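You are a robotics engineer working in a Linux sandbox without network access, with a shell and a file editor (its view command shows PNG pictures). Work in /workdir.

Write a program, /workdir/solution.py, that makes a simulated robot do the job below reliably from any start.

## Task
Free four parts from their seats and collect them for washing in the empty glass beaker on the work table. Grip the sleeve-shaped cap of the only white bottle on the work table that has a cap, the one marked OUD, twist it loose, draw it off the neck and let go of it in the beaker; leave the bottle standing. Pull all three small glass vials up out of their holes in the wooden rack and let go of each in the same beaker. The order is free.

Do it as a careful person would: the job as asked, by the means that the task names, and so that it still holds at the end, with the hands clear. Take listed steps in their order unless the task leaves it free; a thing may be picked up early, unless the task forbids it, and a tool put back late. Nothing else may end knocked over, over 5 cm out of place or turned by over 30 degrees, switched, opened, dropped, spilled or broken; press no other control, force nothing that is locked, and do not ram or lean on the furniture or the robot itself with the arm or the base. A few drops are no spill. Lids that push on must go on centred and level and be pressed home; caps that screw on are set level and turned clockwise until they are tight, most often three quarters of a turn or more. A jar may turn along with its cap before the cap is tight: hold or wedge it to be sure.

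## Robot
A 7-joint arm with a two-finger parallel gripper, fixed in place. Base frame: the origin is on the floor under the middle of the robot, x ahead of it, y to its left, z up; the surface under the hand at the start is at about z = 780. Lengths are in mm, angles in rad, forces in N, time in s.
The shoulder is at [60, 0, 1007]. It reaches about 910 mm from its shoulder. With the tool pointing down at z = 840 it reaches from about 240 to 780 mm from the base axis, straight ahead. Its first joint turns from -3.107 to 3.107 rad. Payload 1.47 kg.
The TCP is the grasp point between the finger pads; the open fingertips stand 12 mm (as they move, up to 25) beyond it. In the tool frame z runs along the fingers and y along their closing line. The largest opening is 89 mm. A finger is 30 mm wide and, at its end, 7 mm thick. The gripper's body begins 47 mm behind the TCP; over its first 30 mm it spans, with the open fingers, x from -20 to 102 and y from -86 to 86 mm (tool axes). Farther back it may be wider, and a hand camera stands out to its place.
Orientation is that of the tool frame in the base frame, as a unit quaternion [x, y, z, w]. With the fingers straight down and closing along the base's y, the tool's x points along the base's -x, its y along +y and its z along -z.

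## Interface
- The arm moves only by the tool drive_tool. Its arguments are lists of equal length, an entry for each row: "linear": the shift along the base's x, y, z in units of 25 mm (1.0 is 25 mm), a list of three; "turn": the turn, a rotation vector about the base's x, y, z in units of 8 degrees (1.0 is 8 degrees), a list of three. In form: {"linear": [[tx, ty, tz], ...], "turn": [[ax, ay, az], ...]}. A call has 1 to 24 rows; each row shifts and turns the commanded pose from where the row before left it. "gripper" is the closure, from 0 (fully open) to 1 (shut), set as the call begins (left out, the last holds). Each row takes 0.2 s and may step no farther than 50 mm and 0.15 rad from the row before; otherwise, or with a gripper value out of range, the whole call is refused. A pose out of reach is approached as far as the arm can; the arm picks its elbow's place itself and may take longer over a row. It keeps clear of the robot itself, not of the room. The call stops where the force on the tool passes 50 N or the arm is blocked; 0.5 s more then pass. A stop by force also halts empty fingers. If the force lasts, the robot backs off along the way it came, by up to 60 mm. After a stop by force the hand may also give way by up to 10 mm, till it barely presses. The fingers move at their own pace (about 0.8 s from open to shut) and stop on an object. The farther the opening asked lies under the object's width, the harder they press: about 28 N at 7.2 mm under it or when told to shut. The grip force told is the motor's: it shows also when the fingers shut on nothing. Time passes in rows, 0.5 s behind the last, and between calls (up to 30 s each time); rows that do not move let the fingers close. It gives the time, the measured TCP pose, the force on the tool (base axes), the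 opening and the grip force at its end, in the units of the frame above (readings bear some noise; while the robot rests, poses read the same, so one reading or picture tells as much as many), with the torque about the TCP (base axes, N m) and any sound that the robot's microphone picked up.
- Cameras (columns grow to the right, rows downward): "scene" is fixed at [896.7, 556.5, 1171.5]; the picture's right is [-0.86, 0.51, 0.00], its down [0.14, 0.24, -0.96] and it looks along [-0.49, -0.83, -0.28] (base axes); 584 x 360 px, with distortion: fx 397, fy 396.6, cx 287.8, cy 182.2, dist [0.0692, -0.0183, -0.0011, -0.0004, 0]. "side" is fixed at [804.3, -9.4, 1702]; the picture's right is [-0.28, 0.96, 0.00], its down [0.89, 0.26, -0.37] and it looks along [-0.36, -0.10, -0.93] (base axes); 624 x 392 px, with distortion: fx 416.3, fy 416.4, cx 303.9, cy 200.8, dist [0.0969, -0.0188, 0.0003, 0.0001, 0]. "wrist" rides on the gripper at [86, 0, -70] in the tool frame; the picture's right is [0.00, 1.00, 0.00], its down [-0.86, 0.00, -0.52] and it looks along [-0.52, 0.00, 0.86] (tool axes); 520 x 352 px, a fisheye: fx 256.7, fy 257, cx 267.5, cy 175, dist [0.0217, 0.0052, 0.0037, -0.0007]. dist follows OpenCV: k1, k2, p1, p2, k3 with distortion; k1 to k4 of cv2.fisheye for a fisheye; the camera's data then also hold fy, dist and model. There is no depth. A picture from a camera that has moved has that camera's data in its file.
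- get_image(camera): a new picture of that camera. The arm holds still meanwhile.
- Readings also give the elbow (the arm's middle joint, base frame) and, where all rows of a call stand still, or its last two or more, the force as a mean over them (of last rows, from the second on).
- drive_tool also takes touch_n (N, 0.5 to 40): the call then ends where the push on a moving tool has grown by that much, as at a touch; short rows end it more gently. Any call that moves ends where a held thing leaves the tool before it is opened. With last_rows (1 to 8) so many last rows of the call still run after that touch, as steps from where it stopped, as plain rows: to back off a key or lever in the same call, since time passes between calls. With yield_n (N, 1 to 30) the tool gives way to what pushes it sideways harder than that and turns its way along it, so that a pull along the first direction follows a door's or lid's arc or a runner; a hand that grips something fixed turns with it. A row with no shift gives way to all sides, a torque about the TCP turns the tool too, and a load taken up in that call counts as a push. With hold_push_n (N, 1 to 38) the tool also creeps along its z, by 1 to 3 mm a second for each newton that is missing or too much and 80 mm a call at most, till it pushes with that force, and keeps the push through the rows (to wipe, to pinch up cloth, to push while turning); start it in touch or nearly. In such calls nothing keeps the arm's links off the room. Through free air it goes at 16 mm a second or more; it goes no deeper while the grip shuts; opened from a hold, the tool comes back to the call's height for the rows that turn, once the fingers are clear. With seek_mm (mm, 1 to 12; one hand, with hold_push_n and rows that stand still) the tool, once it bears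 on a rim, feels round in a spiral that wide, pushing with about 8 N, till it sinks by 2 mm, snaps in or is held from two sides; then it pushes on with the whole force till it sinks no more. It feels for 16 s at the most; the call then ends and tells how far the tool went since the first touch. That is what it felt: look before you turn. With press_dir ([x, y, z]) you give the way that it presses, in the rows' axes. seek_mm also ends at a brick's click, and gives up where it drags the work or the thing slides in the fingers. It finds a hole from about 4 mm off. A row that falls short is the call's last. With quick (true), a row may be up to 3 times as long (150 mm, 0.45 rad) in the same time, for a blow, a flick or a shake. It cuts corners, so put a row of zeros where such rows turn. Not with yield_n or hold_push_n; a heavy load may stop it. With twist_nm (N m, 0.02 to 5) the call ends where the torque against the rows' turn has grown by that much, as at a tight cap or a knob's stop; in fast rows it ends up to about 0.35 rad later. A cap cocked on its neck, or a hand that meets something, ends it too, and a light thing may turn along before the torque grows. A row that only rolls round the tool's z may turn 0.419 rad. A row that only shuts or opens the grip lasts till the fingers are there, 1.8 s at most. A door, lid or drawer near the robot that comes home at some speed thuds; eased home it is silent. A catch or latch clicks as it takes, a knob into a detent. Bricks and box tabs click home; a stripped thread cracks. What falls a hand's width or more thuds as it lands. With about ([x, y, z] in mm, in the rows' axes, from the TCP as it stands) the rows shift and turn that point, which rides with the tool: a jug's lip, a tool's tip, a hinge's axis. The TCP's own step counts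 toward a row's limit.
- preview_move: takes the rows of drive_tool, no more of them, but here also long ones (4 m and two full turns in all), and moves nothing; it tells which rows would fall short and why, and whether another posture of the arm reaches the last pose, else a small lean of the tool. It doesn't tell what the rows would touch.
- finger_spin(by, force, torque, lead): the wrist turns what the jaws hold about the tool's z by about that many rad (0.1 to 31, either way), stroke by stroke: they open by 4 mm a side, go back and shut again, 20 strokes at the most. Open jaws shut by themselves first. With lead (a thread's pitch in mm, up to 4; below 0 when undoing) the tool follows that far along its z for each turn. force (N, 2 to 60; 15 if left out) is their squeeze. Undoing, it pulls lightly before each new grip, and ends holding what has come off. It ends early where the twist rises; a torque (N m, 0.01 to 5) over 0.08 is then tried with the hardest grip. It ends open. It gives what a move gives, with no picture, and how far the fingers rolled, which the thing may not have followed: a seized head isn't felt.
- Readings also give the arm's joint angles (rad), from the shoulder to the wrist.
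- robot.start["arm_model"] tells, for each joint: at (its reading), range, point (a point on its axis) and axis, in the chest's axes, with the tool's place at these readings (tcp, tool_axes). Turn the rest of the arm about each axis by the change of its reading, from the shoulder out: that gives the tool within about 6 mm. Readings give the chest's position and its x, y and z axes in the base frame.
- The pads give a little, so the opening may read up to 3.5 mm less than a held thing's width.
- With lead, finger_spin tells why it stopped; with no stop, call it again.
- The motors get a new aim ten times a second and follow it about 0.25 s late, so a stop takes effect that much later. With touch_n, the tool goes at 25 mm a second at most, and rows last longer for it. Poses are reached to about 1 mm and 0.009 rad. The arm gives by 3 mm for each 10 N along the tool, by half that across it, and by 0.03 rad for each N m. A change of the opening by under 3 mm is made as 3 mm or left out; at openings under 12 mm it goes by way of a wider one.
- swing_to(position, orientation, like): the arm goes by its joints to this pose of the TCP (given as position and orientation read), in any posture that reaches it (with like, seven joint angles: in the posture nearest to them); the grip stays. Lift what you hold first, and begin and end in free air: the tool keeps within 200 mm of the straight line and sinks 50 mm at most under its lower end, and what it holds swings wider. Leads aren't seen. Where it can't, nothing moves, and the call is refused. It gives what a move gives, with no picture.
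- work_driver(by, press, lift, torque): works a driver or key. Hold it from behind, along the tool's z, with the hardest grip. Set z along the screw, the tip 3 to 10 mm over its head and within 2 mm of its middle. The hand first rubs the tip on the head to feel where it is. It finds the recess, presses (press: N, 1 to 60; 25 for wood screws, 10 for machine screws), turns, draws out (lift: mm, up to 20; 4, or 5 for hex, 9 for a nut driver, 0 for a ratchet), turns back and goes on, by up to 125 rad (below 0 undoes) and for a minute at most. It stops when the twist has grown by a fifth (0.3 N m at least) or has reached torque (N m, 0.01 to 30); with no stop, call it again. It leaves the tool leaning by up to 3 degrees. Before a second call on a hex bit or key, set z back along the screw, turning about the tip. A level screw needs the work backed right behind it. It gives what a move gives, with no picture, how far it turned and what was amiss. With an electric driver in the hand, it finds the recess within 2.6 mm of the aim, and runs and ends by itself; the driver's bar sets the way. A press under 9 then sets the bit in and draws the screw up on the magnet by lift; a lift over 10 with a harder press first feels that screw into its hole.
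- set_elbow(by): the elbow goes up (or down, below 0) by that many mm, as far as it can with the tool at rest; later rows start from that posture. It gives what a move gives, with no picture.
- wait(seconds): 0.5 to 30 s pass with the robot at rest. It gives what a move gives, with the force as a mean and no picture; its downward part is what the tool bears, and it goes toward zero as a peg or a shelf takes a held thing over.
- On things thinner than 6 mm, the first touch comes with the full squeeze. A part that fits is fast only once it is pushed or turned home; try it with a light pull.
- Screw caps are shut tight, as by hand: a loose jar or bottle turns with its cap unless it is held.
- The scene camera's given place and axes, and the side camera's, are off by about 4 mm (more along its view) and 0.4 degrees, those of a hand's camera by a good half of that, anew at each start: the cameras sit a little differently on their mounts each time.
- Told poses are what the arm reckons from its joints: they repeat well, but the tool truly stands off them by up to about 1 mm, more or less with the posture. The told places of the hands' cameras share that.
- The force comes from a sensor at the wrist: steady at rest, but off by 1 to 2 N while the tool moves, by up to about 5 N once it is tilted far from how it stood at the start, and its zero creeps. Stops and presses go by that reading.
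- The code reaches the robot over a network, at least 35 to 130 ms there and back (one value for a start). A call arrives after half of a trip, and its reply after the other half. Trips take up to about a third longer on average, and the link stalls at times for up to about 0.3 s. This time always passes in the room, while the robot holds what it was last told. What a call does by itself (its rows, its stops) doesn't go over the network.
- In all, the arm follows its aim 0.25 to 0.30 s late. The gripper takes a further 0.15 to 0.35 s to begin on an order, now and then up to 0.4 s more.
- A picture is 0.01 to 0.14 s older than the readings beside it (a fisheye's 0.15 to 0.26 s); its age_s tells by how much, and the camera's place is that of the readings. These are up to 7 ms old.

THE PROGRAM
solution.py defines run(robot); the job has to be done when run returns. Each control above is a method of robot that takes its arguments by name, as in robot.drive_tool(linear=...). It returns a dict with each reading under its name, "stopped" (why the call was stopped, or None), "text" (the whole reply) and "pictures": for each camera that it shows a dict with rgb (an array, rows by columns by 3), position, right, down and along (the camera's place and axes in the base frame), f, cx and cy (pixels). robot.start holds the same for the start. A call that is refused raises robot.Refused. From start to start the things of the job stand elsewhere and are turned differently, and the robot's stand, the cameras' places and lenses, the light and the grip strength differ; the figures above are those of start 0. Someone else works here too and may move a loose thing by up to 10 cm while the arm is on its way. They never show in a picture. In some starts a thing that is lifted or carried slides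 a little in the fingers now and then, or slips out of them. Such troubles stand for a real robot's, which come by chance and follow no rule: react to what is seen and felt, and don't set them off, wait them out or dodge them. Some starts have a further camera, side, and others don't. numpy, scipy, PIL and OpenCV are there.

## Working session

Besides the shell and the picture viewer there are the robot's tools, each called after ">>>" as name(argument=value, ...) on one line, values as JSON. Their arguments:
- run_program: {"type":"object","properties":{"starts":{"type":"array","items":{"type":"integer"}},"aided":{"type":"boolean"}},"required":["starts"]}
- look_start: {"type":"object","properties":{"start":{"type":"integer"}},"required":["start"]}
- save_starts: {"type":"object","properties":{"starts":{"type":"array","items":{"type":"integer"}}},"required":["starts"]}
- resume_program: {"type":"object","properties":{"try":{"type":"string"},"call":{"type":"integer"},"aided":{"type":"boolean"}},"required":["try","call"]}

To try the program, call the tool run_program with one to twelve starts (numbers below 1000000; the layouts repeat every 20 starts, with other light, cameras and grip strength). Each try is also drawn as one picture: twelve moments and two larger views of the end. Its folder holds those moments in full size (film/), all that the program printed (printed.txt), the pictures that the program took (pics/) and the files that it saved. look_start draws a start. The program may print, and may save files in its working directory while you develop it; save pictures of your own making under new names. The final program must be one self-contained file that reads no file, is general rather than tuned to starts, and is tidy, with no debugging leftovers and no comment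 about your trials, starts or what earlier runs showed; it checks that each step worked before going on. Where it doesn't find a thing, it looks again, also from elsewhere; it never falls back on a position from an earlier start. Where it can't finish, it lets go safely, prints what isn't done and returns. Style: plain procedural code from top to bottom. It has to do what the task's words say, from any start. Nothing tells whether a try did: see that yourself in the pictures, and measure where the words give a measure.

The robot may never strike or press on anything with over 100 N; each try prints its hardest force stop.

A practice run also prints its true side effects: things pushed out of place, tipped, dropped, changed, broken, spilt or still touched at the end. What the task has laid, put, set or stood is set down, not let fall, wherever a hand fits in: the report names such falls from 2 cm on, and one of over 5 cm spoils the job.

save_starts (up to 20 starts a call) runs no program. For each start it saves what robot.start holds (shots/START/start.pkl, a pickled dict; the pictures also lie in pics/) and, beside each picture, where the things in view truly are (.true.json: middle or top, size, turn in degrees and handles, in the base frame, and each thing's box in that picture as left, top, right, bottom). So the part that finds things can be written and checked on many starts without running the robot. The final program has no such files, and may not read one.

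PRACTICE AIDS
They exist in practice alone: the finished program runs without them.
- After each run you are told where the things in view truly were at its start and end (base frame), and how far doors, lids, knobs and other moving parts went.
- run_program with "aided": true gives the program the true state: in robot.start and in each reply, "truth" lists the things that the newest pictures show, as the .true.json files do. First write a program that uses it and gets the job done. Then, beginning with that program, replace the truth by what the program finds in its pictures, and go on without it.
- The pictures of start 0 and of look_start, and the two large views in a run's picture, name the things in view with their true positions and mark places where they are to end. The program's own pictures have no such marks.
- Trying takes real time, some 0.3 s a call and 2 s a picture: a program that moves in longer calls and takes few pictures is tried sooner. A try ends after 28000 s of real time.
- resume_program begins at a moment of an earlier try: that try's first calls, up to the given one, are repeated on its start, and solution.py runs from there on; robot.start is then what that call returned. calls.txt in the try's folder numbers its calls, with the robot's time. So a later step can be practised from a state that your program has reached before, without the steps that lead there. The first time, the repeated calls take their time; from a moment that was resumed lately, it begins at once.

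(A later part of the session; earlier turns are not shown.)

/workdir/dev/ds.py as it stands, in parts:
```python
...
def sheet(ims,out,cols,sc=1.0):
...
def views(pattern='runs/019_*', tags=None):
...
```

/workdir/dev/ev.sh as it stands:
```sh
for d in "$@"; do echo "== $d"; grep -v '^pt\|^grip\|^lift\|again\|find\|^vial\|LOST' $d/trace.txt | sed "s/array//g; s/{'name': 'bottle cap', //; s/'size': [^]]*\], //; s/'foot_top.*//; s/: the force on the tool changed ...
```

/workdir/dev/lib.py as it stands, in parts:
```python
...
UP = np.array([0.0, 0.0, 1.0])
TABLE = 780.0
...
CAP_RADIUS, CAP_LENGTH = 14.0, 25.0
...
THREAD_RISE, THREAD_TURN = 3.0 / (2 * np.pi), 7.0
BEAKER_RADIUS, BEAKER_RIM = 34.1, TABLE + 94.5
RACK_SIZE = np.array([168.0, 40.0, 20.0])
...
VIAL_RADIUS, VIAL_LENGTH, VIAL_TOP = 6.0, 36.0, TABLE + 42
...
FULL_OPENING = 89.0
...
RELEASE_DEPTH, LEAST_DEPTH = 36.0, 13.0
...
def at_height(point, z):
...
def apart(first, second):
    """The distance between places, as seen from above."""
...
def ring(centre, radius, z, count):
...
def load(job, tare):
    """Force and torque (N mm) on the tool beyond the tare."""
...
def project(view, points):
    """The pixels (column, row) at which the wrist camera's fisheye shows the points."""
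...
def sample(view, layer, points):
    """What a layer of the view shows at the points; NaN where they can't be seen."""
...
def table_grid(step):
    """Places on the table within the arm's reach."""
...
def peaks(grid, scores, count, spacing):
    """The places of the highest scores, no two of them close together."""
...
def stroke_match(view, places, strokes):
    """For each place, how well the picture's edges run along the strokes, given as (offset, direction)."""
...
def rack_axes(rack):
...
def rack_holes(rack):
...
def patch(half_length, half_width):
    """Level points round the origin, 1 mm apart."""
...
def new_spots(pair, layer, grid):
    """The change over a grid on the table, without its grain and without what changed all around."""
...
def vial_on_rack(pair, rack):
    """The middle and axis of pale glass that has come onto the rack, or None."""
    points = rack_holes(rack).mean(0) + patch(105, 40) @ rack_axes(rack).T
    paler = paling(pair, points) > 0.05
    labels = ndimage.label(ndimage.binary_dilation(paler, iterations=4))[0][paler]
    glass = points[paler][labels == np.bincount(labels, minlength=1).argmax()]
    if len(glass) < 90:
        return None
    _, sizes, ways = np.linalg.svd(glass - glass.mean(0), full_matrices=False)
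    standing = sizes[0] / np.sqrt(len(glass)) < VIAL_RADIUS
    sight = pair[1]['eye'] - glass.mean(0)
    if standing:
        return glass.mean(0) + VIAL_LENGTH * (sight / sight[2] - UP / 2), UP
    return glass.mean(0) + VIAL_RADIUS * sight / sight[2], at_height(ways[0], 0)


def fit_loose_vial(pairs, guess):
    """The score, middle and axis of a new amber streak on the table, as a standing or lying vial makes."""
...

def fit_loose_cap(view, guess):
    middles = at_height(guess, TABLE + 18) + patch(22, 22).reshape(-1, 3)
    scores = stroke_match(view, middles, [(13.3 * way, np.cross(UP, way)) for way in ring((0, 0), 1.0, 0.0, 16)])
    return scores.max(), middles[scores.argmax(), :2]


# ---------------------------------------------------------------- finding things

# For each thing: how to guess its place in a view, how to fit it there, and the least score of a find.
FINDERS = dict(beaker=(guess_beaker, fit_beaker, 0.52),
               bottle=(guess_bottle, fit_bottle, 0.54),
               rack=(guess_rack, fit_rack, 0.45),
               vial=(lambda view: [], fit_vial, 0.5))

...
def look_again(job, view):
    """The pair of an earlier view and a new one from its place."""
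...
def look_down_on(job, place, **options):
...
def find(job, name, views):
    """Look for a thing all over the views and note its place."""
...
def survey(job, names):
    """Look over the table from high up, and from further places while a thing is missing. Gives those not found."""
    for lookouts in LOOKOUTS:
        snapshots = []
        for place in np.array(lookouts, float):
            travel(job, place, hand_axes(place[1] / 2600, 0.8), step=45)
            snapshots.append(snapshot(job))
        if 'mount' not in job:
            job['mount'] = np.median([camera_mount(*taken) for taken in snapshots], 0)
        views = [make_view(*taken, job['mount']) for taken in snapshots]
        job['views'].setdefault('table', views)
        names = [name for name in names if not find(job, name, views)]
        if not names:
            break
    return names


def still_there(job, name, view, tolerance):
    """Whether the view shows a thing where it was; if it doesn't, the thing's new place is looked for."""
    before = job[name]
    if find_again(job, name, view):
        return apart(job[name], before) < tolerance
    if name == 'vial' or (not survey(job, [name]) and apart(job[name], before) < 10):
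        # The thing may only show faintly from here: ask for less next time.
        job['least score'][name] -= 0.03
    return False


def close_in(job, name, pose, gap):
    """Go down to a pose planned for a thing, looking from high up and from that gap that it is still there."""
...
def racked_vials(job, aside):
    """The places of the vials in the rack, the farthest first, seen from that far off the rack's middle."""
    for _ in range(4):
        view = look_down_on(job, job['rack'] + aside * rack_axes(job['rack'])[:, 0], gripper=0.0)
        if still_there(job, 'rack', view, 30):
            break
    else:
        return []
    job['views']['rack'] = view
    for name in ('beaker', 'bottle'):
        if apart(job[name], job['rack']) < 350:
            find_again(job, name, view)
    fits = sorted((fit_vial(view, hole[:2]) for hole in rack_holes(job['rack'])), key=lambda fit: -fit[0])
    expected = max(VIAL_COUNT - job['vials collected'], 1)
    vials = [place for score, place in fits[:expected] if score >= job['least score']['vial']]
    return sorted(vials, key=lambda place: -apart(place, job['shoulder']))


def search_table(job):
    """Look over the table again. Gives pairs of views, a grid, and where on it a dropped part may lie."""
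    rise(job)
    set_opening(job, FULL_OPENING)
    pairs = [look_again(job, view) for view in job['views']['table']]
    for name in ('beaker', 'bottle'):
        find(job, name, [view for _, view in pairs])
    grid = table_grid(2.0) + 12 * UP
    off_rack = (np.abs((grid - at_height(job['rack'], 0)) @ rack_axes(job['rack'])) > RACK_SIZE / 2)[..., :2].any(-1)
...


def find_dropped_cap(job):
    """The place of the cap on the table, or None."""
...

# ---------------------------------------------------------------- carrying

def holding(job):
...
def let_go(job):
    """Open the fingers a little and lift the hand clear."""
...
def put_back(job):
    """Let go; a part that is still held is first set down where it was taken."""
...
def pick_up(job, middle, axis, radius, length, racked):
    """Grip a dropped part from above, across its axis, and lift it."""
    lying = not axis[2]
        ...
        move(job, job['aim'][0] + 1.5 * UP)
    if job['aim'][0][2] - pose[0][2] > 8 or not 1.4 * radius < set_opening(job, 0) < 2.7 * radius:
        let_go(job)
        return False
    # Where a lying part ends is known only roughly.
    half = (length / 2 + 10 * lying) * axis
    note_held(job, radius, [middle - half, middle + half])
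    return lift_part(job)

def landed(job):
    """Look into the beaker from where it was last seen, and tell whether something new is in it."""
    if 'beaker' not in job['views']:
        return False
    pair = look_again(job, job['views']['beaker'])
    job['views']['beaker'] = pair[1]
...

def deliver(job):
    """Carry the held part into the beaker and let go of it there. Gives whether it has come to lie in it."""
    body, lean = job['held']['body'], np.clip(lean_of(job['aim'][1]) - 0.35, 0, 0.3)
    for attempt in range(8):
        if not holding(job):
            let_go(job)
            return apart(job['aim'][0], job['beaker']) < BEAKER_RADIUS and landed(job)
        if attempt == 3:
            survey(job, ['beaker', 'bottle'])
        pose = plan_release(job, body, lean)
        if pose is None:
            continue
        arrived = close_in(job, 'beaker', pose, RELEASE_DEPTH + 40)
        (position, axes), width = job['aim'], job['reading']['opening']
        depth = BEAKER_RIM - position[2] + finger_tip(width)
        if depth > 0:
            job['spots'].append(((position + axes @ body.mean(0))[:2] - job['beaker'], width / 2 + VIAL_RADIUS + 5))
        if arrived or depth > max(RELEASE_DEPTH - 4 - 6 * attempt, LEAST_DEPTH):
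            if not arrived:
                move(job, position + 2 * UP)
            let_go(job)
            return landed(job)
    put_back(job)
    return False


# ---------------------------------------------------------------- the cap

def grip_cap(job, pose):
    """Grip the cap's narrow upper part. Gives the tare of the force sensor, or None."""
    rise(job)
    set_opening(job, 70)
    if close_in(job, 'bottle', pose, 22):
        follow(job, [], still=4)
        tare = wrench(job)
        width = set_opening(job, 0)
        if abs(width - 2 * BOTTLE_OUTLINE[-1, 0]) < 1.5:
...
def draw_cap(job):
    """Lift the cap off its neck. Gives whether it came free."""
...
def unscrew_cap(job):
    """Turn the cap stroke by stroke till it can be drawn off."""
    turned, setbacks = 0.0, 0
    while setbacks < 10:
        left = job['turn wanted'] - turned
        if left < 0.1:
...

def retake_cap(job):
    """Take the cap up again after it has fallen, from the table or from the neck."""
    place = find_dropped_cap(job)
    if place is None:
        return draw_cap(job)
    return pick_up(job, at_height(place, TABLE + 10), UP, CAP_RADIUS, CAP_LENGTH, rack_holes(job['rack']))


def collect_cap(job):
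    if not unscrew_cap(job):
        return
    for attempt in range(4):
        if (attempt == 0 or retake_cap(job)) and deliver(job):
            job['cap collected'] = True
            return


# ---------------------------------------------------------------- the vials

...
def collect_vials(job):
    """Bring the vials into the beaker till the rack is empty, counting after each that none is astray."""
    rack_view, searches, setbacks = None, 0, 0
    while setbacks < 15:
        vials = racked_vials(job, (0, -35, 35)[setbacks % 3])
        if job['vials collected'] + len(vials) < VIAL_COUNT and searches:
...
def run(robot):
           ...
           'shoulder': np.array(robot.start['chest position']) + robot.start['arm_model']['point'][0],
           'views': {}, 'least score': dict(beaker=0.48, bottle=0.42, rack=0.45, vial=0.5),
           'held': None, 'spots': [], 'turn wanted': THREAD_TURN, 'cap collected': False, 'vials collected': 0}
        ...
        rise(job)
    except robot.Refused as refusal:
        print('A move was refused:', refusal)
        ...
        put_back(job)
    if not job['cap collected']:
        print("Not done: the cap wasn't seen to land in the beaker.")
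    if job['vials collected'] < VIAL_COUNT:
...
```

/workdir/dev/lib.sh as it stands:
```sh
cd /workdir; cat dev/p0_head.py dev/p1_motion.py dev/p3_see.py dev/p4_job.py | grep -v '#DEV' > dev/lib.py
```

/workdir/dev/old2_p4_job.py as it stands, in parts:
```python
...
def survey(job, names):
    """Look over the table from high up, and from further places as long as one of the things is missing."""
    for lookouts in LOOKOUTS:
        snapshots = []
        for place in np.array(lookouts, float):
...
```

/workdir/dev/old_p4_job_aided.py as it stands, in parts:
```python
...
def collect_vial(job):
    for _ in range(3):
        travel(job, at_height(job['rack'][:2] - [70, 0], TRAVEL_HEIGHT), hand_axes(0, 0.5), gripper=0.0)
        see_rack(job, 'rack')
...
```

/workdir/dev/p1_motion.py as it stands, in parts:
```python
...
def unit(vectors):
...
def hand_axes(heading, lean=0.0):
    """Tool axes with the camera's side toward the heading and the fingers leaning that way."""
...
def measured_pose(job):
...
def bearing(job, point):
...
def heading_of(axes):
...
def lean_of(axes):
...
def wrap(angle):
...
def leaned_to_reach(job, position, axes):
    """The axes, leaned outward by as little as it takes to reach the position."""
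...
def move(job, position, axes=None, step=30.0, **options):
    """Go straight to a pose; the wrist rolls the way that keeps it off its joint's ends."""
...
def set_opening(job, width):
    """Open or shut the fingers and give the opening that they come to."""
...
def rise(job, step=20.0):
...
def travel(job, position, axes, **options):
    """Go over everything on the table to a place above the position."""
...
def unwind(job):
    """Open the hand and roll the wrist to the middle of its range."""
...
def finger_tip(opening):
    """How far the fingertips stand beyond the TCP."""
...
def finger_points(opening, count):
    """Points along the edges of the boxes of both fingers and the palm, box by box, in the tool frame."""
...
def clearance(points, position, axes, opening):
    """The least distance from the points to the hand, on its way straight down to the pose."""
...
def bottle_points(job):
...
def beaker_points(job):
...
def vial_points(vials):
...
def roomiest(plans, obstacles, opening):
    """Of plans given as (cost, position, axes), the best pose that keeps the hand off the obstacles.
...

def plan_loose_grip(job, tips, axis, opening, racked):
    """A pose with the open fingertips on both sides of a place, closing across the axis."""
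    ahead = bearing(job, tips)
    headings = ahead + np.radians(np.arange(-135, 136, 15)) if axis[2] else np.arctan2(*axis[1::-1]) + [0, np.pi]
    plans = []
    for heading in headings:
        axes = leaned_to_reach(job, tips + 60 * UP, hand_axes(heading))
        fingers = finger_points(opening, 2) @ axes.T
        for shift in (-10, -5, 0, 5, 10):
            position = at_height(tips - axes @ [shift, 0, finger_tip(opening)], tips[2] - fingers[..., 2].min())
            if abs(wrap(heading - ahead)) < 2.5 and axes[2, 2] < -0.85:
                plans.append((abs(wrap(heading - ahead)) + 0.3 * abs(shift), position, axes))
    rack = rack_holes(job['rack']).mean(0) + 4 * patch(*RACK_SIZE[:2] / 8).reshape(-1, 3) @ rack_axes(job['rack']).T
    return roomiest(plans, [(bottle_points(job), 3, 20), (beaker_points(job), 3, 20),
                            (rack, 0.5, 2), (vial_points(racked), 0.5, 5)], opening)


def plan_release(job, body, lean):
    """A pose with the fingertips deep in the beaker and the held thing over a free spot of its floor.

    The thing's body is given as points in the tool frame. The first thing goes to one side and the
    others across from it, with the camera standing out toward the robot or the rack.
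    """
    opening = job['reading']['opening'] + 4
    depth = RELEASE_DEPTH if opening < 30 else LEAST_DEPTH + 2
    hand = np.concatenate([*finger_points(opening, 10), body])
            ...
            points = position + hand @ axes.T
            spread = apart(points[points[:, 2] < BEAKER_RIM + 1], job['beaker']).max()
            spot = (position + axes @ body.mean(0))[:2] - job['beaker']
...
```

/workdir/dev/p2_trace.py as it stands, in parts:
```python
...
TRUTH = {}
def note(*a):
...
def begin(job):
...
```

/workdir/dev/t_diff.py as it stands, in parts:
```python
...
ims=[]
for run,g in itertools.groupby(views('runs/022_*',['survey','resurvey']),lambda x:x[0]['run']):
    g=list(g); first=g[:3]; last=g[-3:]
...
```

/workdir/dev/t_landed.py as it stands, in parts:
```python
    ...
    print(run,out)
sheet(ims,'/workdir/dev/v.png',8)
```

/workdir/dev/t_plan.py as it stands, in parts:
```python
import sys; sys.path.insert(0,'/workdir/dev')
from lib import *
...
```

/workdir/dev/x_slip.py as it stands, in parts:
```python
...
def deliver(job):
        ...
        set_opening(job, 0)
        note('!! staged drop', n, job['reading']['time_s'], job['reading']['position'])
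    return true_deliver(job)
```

```bash
cd /workdir; python3 - <<'EOF'
import pickle
L=pickle.load(open('/workdir/runs/024_start68/log.pkl','rb'))
for e in L:
    if e['kind']=='move' and 195<e['r']['time_s']<225: r=e['r']; print(e['by'][1:3],r['time_s'],r['position'],r['opening'],r['finger_force'],r.get('mean force',r['ft_force']),r['stopped'])
EOF
cat > dev/t_loosecap.py <<'EOF'
import sys; sys.path.insert(0,'/workdir/dev')
from ds import *
from lib import *
ims=[]; seen=set()
for pat,tags in (('runs/022_*',['stray']),('runs/024_start[56][6890]',['look_down_on.find_dropped_cap.retake_cap'])):
  for e,v in views(pat,tags):
    t=e['known']['bottle cap']
    k=(e['run'],tuple(t['c']))
    if t['c'][2]>796 or apart(t['c'],v['eye'])>60 or k in seen: continue
    seen.add(k)
    P=at_height(t['c']+[7,-9,0],TABLE+18)+patch(40,40)
    S=stroke_match(v,P,[(13.3*w,np.cross(UP,w)) for w in ring((0,0),1.0,0.0,16)])
    W=sample(v,'white',P); W=np.nan_to_num(W-np.nanmedian(W))
    ok=apart(P,P[40,40])<25
    out=[]
    for M in (S,ndimage.gaussian_filter(S,4),ndimage.gaussian_filter(W,7)-ndimage.gaussian_filter(W,14)):
        out.append(((peaks(P,M*ok,1,1)[0]-t['c'])[:2].round(),round(float((M*ok).max()),2)))
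    print(e['name'],t['tilt'],*out)
    px=project(v,P).astype(np.float32); ims.append(cv2.remap(e['pic']['rgb'],px[...,0],px[...,1],cv2.INTER_CUBIC))
sheet(ims,'/workdir/dev/v.png',7,2.0)
EOF
python3 dev/t_loosecap.py | sed 's/array//g'
```

```text
['move', 'pick_up'] 197.5 [423.4, -579.6, 915.0] 52.0 0.0 [0.0, -0.2, -0.2] None
['move', 'pick_up'] 203.0 [423.5, -579.8, 818.2] 52.0 0.0 [-0.2, -0.1, -0.3] None
['move', 'pick_up'] 204.1 [423.4, -579.7, 810.7] 52.0 0.1 [0.0, -0.4, 0.1] None
['set_opening', 'pick_up'] 205.9 [423.5, -579.6, 810.9] 34.4 27.9 [-0.13, -0.24, -0.18] None
['move', 'lift_part'] 208.0 [423.5, -580.3, 835.8] 34.4 28.0 [-0.2, -0.2, -0.4] None
['move', 'rise'] 210.6 [423.3, -580.1, 1008.0] 34.4 28.4 [-0.3, -0.2, -0.4] None
['move', 'travel'] 212.1 [406.2, -496.0, 1008.0] 0.0 15.4 [-0.4, -0.6, -0.5] stopped in row 5: the held thing left the tool; the commanded pose is now the measured one
['set_opening', 'let_go'] 213.8 [405.8, -496.0, 1007.7] 4.0 0.0 [-0.24, -0.19, -0.36] None
['set_opening', 'search_table'] 216.0 [405.9, -495.9, 1007.7] 88.8 0.1 [-0.23, -0.14, -0.34] None
['move', 'travel'] 220.3 [398.6, 1.5, 1151.0] 88.8 0.0 [0.8, 0.1, 0.2] None
['move', 'trim'] 221.2 [400.4, -0.4, 1148.8] 88.8 0.1 [1.3, -0.3, 0.1] None
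['snapshot', 'look'] 222.1 [400.4, -0.5, 1149.2] 88.8 0.1 [1.06, -0.2, 0.01] None
['move', 'travel'] 224.7 [401.1, -260.0, 1148.5] 88.8 0.0 [1.2, -0.6, -0.1] None
022_start20:13 180 (([ 3., -1.]), 0.87) (([1., 0.]), 0.53) (([ 24., -12.]), 0.06)
022_start23:13 180 (([ 4., -1.]), 0.86) (([1., 1.]), 0.56) (([ 23., -11.]), 0.05)
022_start31:13 0 (([1., 1.]), 0.83) (([1., 0.]), 0.46) (([1., 0.]), 0.1)
022_start33:13 90 (([ 2., -7.]), 0.71) (([ 1., -2.]), 0.42) (([1., 0.]), 0.1)
022_start37:13 0 (([-1.,  0.]), 0.92) (([0., 0.]), 0.49) (([0., 0.]), 0.12)
024_start56:12 93 (([-2.,  1.]), 0.69) (([-2., -5.]), 0.38) (([-1., -1.]), 0.11)
024_start56:35 90 (([-4.,  5.]), 0.67) (([-1.,  1.]), 0.39) (([0., 1.]), 0.11)
024_start58:12 90 (([ 1., -6.]), 0.74) (([ 1., -3.]), 0.43) (([ 0., -1.]), 0.26)
024_start68:12 90 (([-3., -9.]), 0.68) (([-1., -6.]), 0.37) (([-1., -4.]), 0.1)
024_start68:16 180 (([-1.,  1.]), 0.8) (([ 0., -1.]), 0.49) (([24., -3.]), 0.05)
```

View /workdir/dev/v.png

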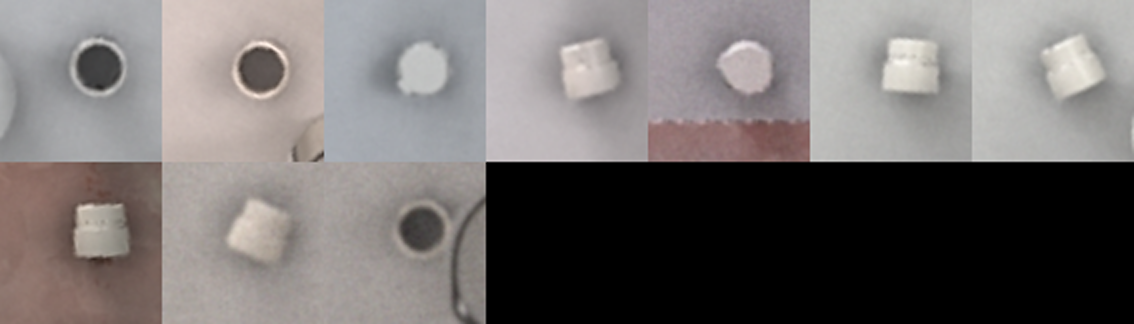

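```bash
cd /workdir; cat > dev/ed.py <<'EOF'
def rep(s,a,b):
    assert s.count(a)==1,(s.count(a),a)
    return s.replace(a,b)
def between(s,a,b,new):
    i=s.index(a); j=s.index(b,i) if b else len(s)
    return s[:i]+new+s[j:]
EOF
cd dev; python3 - <<'EOF'
from ed import *
s=open('p3_see.py').read()
s=between(s,'def fit_loose_cap',None,'''def fit_loose_cap(view, guess):
    """The score, middle and axis of a cap on the table: it shows as a ring if it stands and a square if it lies."""
    middles = at_height(guess, TABLE + CAP_RADIUS) + patch(24, 24).reshape(-1, 3)
    best = -np.inf, None, None
    for axis in [UP, *ring((0, 0), 1.0, 0.0, 24)[:6]]:
        sides = ring((0, 0), 1.0, 0.0, 16) if axis[2] else [axis, -axis, np.cross(UP, axis), np.cross(axis, UP)]
        strokes = [(13.2 * way + off * np.cross(UP, way), np.cross(UP, way))
                   for way in sides for off in ([0] if axis[2] else [-9, -3, 3, 9])]
        scores = stroke_match(view, middles, strokes)
        if scores.max() > best[0]:
            best = scores.max(), middles[scores.argmax()], axis
    return best
''')
s=rep(s,"if len(glass) < 90:","if not 55 < len(glass) < 600:")
open('p3_see.py','w').write(s)

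s=open('p1_motion.py').read()
s=between(s,'def plan_loose_grip','def plan_release','''def plan_loose_grip(job, tips, axis, opening, racked):
    """A pose with the fingers on both sides of a place, closing across the axis, with nothing else between them."""
    ahead = bearing(job, tips)
    headings = ahead + np.radians(np.arange(-135, 136, 15)) if axis[2] else np.arctan2(axis[1], axis[0]) + [0, np.pi]
    rack = rack_holes(job['rack']).mean(0) + 4 * patch(*RACK_SIZE[:2] / 8).reshape(-1, 3) @ rack_axes(job['rack']).T
    height = tips[2] + finger_tip(12) - finger_tip(opening)
    plans = []
    for heading in headings[np.abs(wrap(headings - ahead)) < 2.5]:
        axes = leaned_to_reach(job, tips + 60 * UP, hand_axes(heading))
        lowest = (finger_points(opening, 2) @ axes[2]).min()
        for shift in (-8, -4, 0, 4, 8):
            position = at_height(tips - axes @ [shift, 0, finger_tip(opening)], height - lowest)
            if axes[2, 2] < -0.85 and clearance(rack, position, axes, 12) > 0.5:
                plans.append((abs(wrap(heading - ahead)) + abs(shift), position, axes))
    return roomiest(plans, [(bottle_points(job), 3, 20), (beaker_points(job), 3, 20),
                            (rack, 0.5, 2), (vial_points(racked), 0.5, 5)], opening)


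''')
s=rep(s,"depth = RELEASE_DEPTH if opening < 30 else LEAST_DEPTH + 2","depth = RELEASE_DEPTH if opening < 29.5 else LEAST_DEPTH")
s=rep(s,"points[:, 2] < BEAKER_RIM + 1]","points[:, 2] < BEAKER_RIM + 1 + RELEASE_DEPTH - depth]")
s=rep(s,"""    others across from it, with the camera standing out toward the robot or the rack.
""","""    others across from it, with the camera standing out toward the robot or the rack. Fingers that
    are far apart only dip in.
""")
open('p1_motion.py','w').write(s)

s=open('p4_job.py').read()
s=rep(s,'''    """Look over the table from high up, and from further places while a thing is missing. Gives those not found."""
''','''    """Look over the table from high up, and from further places as long as one of the things is missing."""
    job['missing'] -= set(names)
''')
s=rep(s,"""        if not names:
            break
    return names
""","""        if not names:
            return True
    job['missing'] |= set(names)
    return False
""")
s=rep(s,"(not survey(job, [name]) and apart","(survey(job, [name]) and apart")
s=rep(s,"""    for _ in range(4):
        view = look_down_on(job, job['rack'] +""","""    for _ in range(3):
        view = look_down_on(job, job['rack'] +""")
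s=between(s,'def search_table','# ---------------------------------------------------------------- carrying','''def on_free_table(job, points, margin):
    """Whether the points are in reach and beside the beaker, the bottle and the rack, as these stand and stood."""
    free = apart(points, job['shoulder']) < 790
    for places in (job, job['first places']):
        beyond = np.abs((points - at_height(places['rack'], 0)) @ rack_axes(places['rack'])) - RACK_SIZE / 2
        free &= beyond[..., :2].max(-1) > margin
        free &= np.minimum(apart(points, places['beaker']), apart(points, places['bottle'])) > BEAKER_RADIUS + margin
    return free


def survey_again(job):
    """Pairs of the first views of the table and new ones."""
    rise(job)
    set_opening(job, FULL_OPENING)
    pairs = [look_again(job, view) for view in job['views']['table']]
    for name in job['first places']:
        find(job, name, [view for _, view in pairs])
    return pairs


def find_dropped_cap(job):
    """The middle and axis of the cap on the table, or None."""
    pairs, grid = survey_again(job), table_grid(2.0) + 12 * UP
    changes = np.median([ndimage.gaussian_filter(np.abs(new_spots(pair, 'light', grid)), 4) for pair in pairs], 0)
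    for guess in peaks(grid, changes * on_free_table(job, grid, 10), 3, 40):
        score, middle, axis = fit_loose_cap(look_down_on(job, guess, touch_n=6), guess)
        note('loose cap', guess, changes[apart(grid, guess) < 1], round(score, 2), middle, axis, TRUTH.get('bottle cap'))  #DEV
        if score > 0.62 and on_free_table(job, middle, 10):
            return middle, axis
    return None


def find_dropped_vial(job):
    """The middle and axis of a vial on the table, or None."""
    pairs, grid = survey_again(job), table_grid(2.0) + 12 * UP
    changes = np.median([new_spots(pair, 'amber', grid) for pair in pairs], 0)
    fits = [fit_loose_vial(pairs, guess) for guess in peaks(grid, changes * on_free_table(job, grid, 4), 8, 20)]
    note('loose vial', [(round(float(s), 3), m, a) for s, m, a in sorted(fits, key=lambda f: -f[0]) if on_free_table(job, m, 4)][:2])  #DEV
    fits = [fit for fit in fits if fit[0] > 0.048 and on_free_table(job, fit[1], 4)]
    return max(fits, key=lambda fit: fit[0])[1:] if fits else None


''')
s=rep(s,"""    # Where a lying part ends is known only roughly.
    half = (length / 2 + 10 * lying) * axis
""","""    # Where a lying part ends is known only roughly.
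    half = length * (0.75 if lying else 0.5) * axis
""")
s=rep(s,"1.4 * radius < set_opening(job, 0) < 2.7 * radius","1.5 * radius < set_opening(job, 0) < 2 * radius + 4")
s=rep(s,"""    if 'beaker' not in job['views']:
        return False
""","")
s=between(s,'def deliver','# ---------------------------------------------------------------- the cap','''def deliver(job):
    """Carry the held part into the beaker and let go of it there. Gives whether it has come to lie in it."""
    body, lean = job['held']['body'], np.clip(lean_of(job['aim'][1]) - 0.35, 0, 0.3)
    for attempt in range(8):
        if attempt == 3:
            survey(job, ['beaker', 'bottle'])
        if not holding(job) or 'beaker' in job['missing']:
            break
        pose = plan_release(job, body, lean)
        if pose is None:
            continue
        arrived = close_in(job, 'beaker', pose, RELEASE_DEPTH + 40)
        (position, axes), width = job['aim'], job['reading']['opening']
        depth = BEAKER_RIM - position[2] + finger_tip(width)
        if depth > 0:
            job['spots'].append(((position + axes @ body.mean(0))[:2] - job['beaker'], width / 2 + VIAL_RADIUS + 5))
        elif depth > -VIAL_LENGTH:
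            # It has met the rim, so it sticks out of the fingers farther than was thought.
            body = body * [1.3, 1, 1]
        if arrived or depth > max(RELEASE_DEPTH - 4 - 6 * attempt, LEAST_DEPTH):
            note('release', attempt, arrived, round(depth, 1), job['reading']['position'], width, np.degrees([heading_of(pose[1]), lean_of(pose[1])]), job['spots'][-1][0])  #DEV
            if not arrived:
                move(job, position + 2 * UP)
            set_opening(job, width + 5)
            # Fingers that stay spread could wedge in the beaker and lift it.
            set_opening(job, 0)
            note('shut', job['reading']['opening'])  #DEV
            let_go(job)
            return landed(job)
    fell_near = not holding(job) and apart(job['aim'][0], job['beaker']) < BEAKER_RADIUS + 15
    note('!! LOST', job['reading']['position'], holding(job), fell_near)  #DEV
    put_back(job)
    return fell_near and landed(job)


''')
s=rep(s,"    while setbacks < 10:\n","    while setbacks < 10 and 'bottle' not in job['missing']:\n")
s=between(s,'def retake_cap','# ---------------------------------------------------------------- the vials','''def retake_cap(job):
    """Take the cap up again after it has fallen, from the table or from the neck."""
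    found = find_dropped_cap(job)
    return pick_up(job, *found, CAP_RADIUS, CAP_LENGTH, rack_holes(job['rack'])) if found else draw_cap(job)


def collect_cap(job):
    if not unscrew_cap(job):
        return
    job['cap collected'] = deliver(job)
    for _ in range(3):
        if not job['cap collected'] and 'beaker' not in job['missing']:
            job['cap collected'] = retake_cap(job) and deliver(job)


''')
s=rep(s,"    while setbacks < 15:\n","    while setbacks < 15 and not job['missing'] & {'beaker', 'rack'}:\n")
s=between(s,"           'views': {}","    except robot.Refused","""           'views': {}, 'missing': set(), 'least score': dict(beaker=0.48, bottle=0.42, rack=0.45, vial=0.5),
           'held': None, 'spots': [], 'turn wanted': THREAD_TURN, 'cap collected': False, 'vials collected': 0}
    job['aim'] = measured_pose(job)
    begin(job)  #DEV
    try:
        unwind(job)
        if survey(job, ['beaker', 'bottle', 'rack']):
            job['first places'] = {name: job[name] for name in ('beaker', 'bottle', 'rack')}
            job['views']['beaker'] = look_down_on(job, job['beaker'])
            collect_cap(job)
            collect_vials(job)
        rise(job)
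""")
s=rep(s,"    if not job['cap collected']:\n        print","    if job['missing']:\n        print('Not found:', ', '.join(sorted(job['missing'])))\n    if not job['cap collected']:\n        print")
open('p4_job.py','w').write(s)
s=open('x_slip.py').read()
s=rep(s,"        note('!! staged drop', n,","        if apart(job['aim'][0], job['beaker']) > 60:\n            back = job['aim']; note('negative'); landed(job); travel(job, *back)\n        note('!! staged drop', n,")
open('x_slip.py','w').write(s)
EOF
cd ..; sh dev/lib.sh; python3 dev/undef.py dev/lib.py; sh dev/mk.sh dev/x_slip.py
cat > dev/t_loosecap.py <<'EOF'
import sys; sys.path.insert(0,'/workdir/dev')
from ds import *
from lib import *
seen=set(); F=[]
for pat,tags in (('runs/022_*',['stray']),('runs/024_start[56][67890]',['look_down_on.find_dropped_cap.retake_cap'])):
  for e,v in views(pat,tags):
    t=e['known']['bottle cap']
    k=(e['run'],tuple(t['c']))
    if t['c'][2]>800 or apart(t['c'],v['eye'])>60:
        g=v['pose'][0]+60*unit(at_height(v['pose'][1][:,0],0)); s,m,a=fit_loose_cap(v,g)
        job=dict(e['belief'],shoulder=np.array([60,0,0.])); job['first places']=job
        F.append('%.2f%s'%(s,'' if on_free_table(job,m,10) else 'x')); continue
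    if k in seen: continue
    seen.add(k)
    s,m,a=fit_loose_cap(v,t['c']+[7,-9,0])
    print(e['name'],t['tilt'],t['yaw']%90,round(s,2),(m-t['c']).round(),'up' if a[2] else round(np.degrees(np.arctan2(a[1],a[0]))))
print(*sorted(F))
EOF
python3 dev/t_loosecap.py
```

```text
unused []
lines 1126 long []
unused ['traceback']
lines 1223 long [1150, 1182, 1187, 1192]
022_start20:13 180 28.0 0.85 [3. 1. 1.] up
022_start23:13 180 24.0 0.88 [ 4. -1.  1.] up
022_start31:13 0 41.0 0.84 [1. 1. 1.] up
022_start33:13 90 14.0 0.89 [0. 1. 1.] 15
022_start37:13 0 72.0 0.92 [-1.  0.  1.] up
024_start56:12 93 88.0 0.92 [-1.  1.  1.] 0
024_start56:35 90 25.0 0.78 [-1.  0.  1.] 30
024_start58:12 90 2.0 0.97 [0. 1. 1.] 0
024_start58:30 100 10.0 0.88 [ 0. -2. -4.] 15
024_start58:34 107 11.0 0.81 [ 1. -3. -5.] 15
024_start68:12 90 65.0 0.84 [ 0. -1.  1.] 60
024_start68:16 180 47.0 0.81 [-1.  1.  1.] up
0.16 0.17 0.19 0.19 0.22 0.23 0.28 0.32 0.32 0.34 0.34 0.39 0.39 0.41x 0.42 0.43x 0.44x 0.47 0.47 0.48x 0.49 0.54x 0.56x 0.57x 0.62x 0.66x 0.73x 0.74x 0.75x 0.97x
```

>>> run_program(starts=[56,58,59,63,68,71], aided=true)

```text
start 56: the program ran to its end; ended at 446 s after 263 calls; force stops 0; side effects: bottle oud/cap tipped; picture: runs/025_start56/film.png
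truly, at the start (base frame, mm): perfume stock bottle middle [576.0, -152.0, 853.0], turned -58.0 degrees; beaker top [658.0, -274.0, 784.0], turned 15.0 degrees; glass vial middle [575.0, 50.0, 804.0], turned 90.0 degrees; glass vial middle [653.0, 50.0, 804.0], turned 90.0 degrees; glass vial middle [627.0, 50.0, 804.0], turned 90.0 degrees; bottle cap middle [576.0, -152.0, 922.0], turned -58.0 degrees; lab beaker middle [656.0, -275.0, 827.0], turned 15.0 degrees
truly, at the end (base frame, mm): perfume stock bottle middle [575.0, -152.0, 853.0], turned -57.0 degrees; beaker top [658.0, -274.0, 784.0], turned 15.0 degrees; glass vial middle [645.0, -284.0, 802.0], turned 126.0 degrees; glass vial middle [662.0, -289.0, 802.0], turned -66.0 degrees; glass vial middle [631.0, 47.0, 818.0], turned 90.0 degrees; vial rack middle [640.0, 50.0, 790.0], turned 0.0 degrees; cleaning cloth middle [904.0, 65.0, 784.0], its own corners [[851.0, 141.0, 785.0], [823.0, 24.0, 783.0], [956.0, -10.0, 784.0], [983.0, 104.0, 786.0]], 98% lying open; lab beaker middle [656.0, -275.0, 827.0], turned 15.0 degrees; bottle cap middle [660.0, -258.0, 797.0], turned 145.0 degrees; vial stopper middle [895.0, -164.0, 785.0], turned -127.0 degrees; vial stopper middle [894.0, -171.0, 794.0], turned -130.0 degrees; vial stopper middle [900.0, -162.0, 788.0], turned -173.0 degrees; vial stopper middle [913.0, -162.0, 788.0], turned -118.0 degrees; vial stopper middle [894.0, -166.0, 789.0], turned -145.0 degrees; vial stopper middle [924.0, -152.0, 797.0], turned 11.0 degrees; vial stopper middle [928.0, -139.0, 785.0], turned -65.0 degrees
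Not done: only 2 of the 3 vials were seen to land in the beaker.

start 58: the program ran to its end; ended at 574 s after 305 calls; force stops 0; side effects: bottle oud/cap tipped; picture: runs/025_start58/film.png
truly, at the start (base frame, mm): perfume stock bottle middle [486.0, -97.0, 853.0], turned -173.0 degrees; beaker top [692.0, -9.0, 784.0], turned -150.0 degrees; glass vial middle [525.0, 150.0, 804.0], turned 90.0 degrees; glass vial middle [603.0, 150.0, 804.0], turned 90.0 degrees; glass vial middle [577.0, 150.0, 804.0], turned 90.0 degrees; bottle cap middle [486.0, -97.0, 922.0], turned -173.0 degrees
truly, at the end (base frame, mm): perfume stock bottle middle [487.0, -98.0, 853.0], turned -172.0 degrees; beaker top [692.0, -9.0, 784.0], turned -150.0 degrees; glass vial middle [710.0, -17.0, 802.0], turned -114.0 degrees; glass vial middle [689.0, -28.0, 824.0], turned 50.0 degrees; glass vial middle [680.0, 4.0, 815.0], turned -50.0 degrees; vial rack middle [590.0, 150.0, 790.0], turned 0.0 degrees; lab beaker middle [693.0, -8.0, 827.0], turned -150.0 degrees; bottle cap middle [689.0, -3.0, 797.0], turned -68.0 degrees; cleaning cloth middle [854.0, 165.0, 784.0], its own corners [[801.0, 241.0, 785.0], [773.0, 124.0, 783.0], [906.0, 90.0, 784.0], [933.0, 204.0, 786.0]], 98% lying open; vial stopper middle [845.0, -64.0, 785.0], turned -127.0 degrees; vial stopper middle [844.0, -71.0, 794.0], turned -130.0 degrees; vial stopper middle [850.0, -62.0, 788.0], turned -173.0 degrees; vial stopper middle [863.0, -62.0, 788.0], turned -118.0 degrees; vial stopper middle [844.0, -66.0, 789.0], turned -145.0 degrees; vial stopper middle [855.0, -54.0, 794.0], turned -103.0 degrees; vial stopper middle [878.0, -39.0, 785.0], turned -65.0 degrees
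The cap and the vials are in the beaker.

start 59: the program ran to its end; ended at 487 s after 266 calls; force stops 0; side effects: none; picture: runs/025_start59/film.png
truly, at the start (base frame, mm): perfume stock bottle middle [586.0, -260.0, 853.0], turned -54.0 degrees; beaker top [483.0, -85.0, 784.0], turned -98.0 degrees; glass vial middle [625.0, 100.0, 804.0], turned 90.0 degrees; glass vial middle [703.0, 100.0, 804.0], turned 90.0 degrees; glass vial middle [677.0, 100.0, 804.0], turned 90.0 degrees; bottle cap middle [586.0, -260.0, 922.0], turned -54.0 degrees; lab beaker middle [483.0, -83.0, 827.0], turned -98.0 degrees
truly, at the end (base frame, mm): perfume stock bottle middle [586.0, -263.0, 853.0], turned -53.0 degrees; beaker top [483.0, -85.0, 784.0], turned -98.0 degrees; glass vial middle [482.0, -99.0, 790.0], turned 75.0 degrees; glass vial middle [469.0, -83.0, 802.0], turned 71.0 degrees; glass vial middle [488.0, -85.0, 815.0], turned 167.0 degrees; vial rack middle [690.0, 100.0, 790.0], turned 0.0 degrees; lab beaker middle [483.0, -83.0, 827.0], turned -98.0 degrees; bottle cap middle [494.0, -81.0, 797.0], turned 161.0 degrees; cleaning cloth middle [954.0, 115.0, 784.0], its own corners [[901.0, 191.0, 785.0], [873.0, 74.0, 783.0], [1006.0, 40.0, 784.0], [1033.0, 154.0, 786.0]], 98% lying open; vial stopper middle [945.0, -114.0, 785.0], turned -127.0 degrees; vial stopper middle [944.0, -120.0, 794.0], turned -130.0 degrees; vial stopper middle [950.0, -112.0, 788.0], turned -173.0 degrees; vial stopper middle [963.0, -112.0, 788.0], turned -118.0 degrees; vial stopper middle [944.0, -116.0, 789.0], turned -145.0 degrees; vial stopper middle [975.0, -102.0, 797.0], turned 11.0 degrees; vial stopper middle [978.0, -88.0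, 785.0], turned -65.0 degrees
The cap and the vials are in the beaker.

start 63: the program ran to its end; ended at 649 s after 330 calls; force stops 0; side effects: none; picture: runs/025_start63/film.png
truly, at the start (base frame, mm): perfume stock bottle middle [471.0, 83.0, 853.0], turned 120.0 degrees; beaker top [615.0, -275.0, 784.0], turned 15.0 degrees; glass vial middle [525.0, 250.0, 804.0], turned 90.0 degrees; bottle cap middle [471.0, 83.0, 922.0], turned 120.0 degrees; vial rack middle [590.0, 250.0, 790.0], turned 0.0 degrees
truly, at the end (base frame, mm): perfume stock bottle middle [471.0, 83.0, 853.0], turned 121.0 degrees; beaker top [615.0, -275.0, 784.0], turned 15.0 degrees; vial rack middle [590.0, 250.0, 790.0], turned 0.0 degrees; cleaning cloth middle [854.0, 265.0, 784.0], its own corners [[801.0, 341.0, 785.0], [773.0, 224.0, 783.0], [906.0, 190.0, 784.0], [933.0, 304.0, 786.0]], 98% lying open; vial stopper middle [845.0, 36.0, 785.0], turned -127.0 degrees; vial stopper middle [844.0, 29.0, 794.0], turned -130.0 degrees; vial stopper middle [850.0, 38.0, 788.0], turned -173.0 degrees; vial stopper middle [863.0, 38.0, 788.0], turned -118.0 degrees; vial stopper middle [844.0, 34.0, 789.0], turned -145.0 degrees; vial stopper middle [855.0, 46.0, 794.0], turned -103.0 degrees; vial stopper middle [878.0, 61.0, 785.0], turned -65.0 degrees; vial stopper middle [875.0, 48.0, 797.0], turned 11.0 degrees; vial stopper middle [845.0, 25.0, 788.0], turned -4.0 degrees; vial stopper middle [852.0, 30.0, 791.0], turned -58.0 degrees; vial stopper middle [865.0, 11.0, 798.0], turned -152.0 degrees; vial stopper middle [854.0, 14.0, 792.0], turned 125.0 degrees
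The cap and the vials are in the beaker.

start 68: the program ran to its end; ended at 778 s after 380 calls; force stops 0; side effects: bottle oud/cap tipped; picture: runs/025_start68/film.png
truly, at the start (base frame, mm): perfume stock bottle middle [477.0, -330.0, 853.0], turned 18.0 degrees; beaker top [370.0, -310.0, 784.0], turned 118.0 degrees; bottle cap middle [477.0, -330.0, 922.0], turned 18.0 degrees; lab beaker middle [371.0, -312.0, 827.0], turned 118.0 degrees
truly, at the end (base frame, mm): perfume stock bottle middle [477.0, -331.0, 853.0], turned 20.0 degrees; beaker top [370.0, -310.0, 784.0], turned 118.0 degrees; vial rack middle [540.0, 50.0, 790.0], turned 0.0 degrees; cleaning cloth middle [804.0, 65.0, 784.0], its own corners [[751.0, 141.0, 785.0], [723.0, 24.0, 783.0], [856.0, -10.0, 784.0], [883.0, 104.0, 786.0]], 98% lying open; lab beaker middle [371.0, -312.0, 827.0], turned 118.0 degrees; vial stopper middle [795.0, -164.0, 785.0], turned -127.0 degrees; vial stopper middle [794.0, -171.0, 794.0], turned -130.0 degrees; vial stopper middle [800.0, -162.0, 788.0], turned -173.0 degrees; vial stopper middle [813.0, -162.0, 788.0], turned -118.0 degrees; vial stopper middle [794.0, -166.0, 789.0], turned -145.0 degrees; vial stopper middle [828.0, -139.0, 785.0], turned -65.0 degrees; vial stopper middle [805.0, -154.0, 794.0], turned -103.0 degrees; vial stopper middle [824.0, -152.0, 797.0], turned 11.0 degrees; vial stopper middle [795.0, -175.0, 788.0], turned -4.0 degrees; vial stopper middle [802.0, -170.0, 791.0], turned -58.0 degrees
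Not done: the cap wasn't seen to land in the beaker.

start 71: the program ran to its end; ended at 805 s after 426 calls; force stops 0; side effects: bottle oud/cap tipped; bottle oud/cap on the floor; picture: runs/025_start71/film.png
truly, at the start (base frame, mm): perfume stock bottle middle [513.0, 164.0, 853.0], turned 166.0 degrees; beaker top [653.0, -192.0, 784.0], turned 150.0 degrees; glass vial middle [625.0, 150.0, 804.0], turned 90.0 degrees; glass vial middle [703.0, 150.0, 804.0], turned 90.0 degrees; glass vial middle [677.0, 150.0, 804.0], turned 90.0 degrees; bottle cap middle [513.0, 164.0, 922.0], turned 166.0 degrees; lab beaker middle [654.0, -193.0, 827.0], turned 150.0 degrees; vial rack middle [690.0, 150.0, 790.0], turned 0.0 degrees
truly, at the end (base frame, mm): perfume stock bottle middle [515.0, 164.0, 853.0], turned 167.0 degrees; beaker top [653.0, -192.0, 784.0], turned 150.0 degrees; glass vial middle [550.0, 142.0, 786.0], turned -44.0 degrees; glass vial middle [650.0, -146.0, 798.0], turned 90.0 degrees; glass vial middle [665.0, -182.0, 802.0], turned -48.0 degrees; vial rack middle [690.0, 150.0, 790.0], turned 0.0 degrees; cleaning cloth middle [954.0, 165.0, 784.0], its own corners [[901.0, 241.0, 785.0], [873.0, 124.0, 783.0], [1006.0, 90.0, 784.0], [1033.0, 204.0, 786.0]], 98% lying open; lab beaker middle [654.0, -193.0, 827.0], turned 150.0 degrees; vial stopper middle [945.0, -64.0, 785.0], turned -127.0 degrees; vial stopper middle [944.0, -71.0, 794.0], turned -130.0 degrees; vial stopper middle [950.0, -62.0, 788.0], turned -173.0 degrees; vial stopper middle [963.0, -62.0, 788.0], turned -118.0 degrees; vial stopper middle [944.0, -66.0, 789.0], turned -145.0 degrees; vial stopper middle [975.0, -52.0, 797.0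], turned 11.0 degrees; vial stopper middle [955.0, -54.0, 794.0], turned -103.0 degrees; vial stopper middle [978.0, -39.0, 785.0], turned -65.0 degrees
Not done: the cap wasn't seen to land in the beaker.
Not done: only 1 of the 3 vials were seen to land in the beaker.
```

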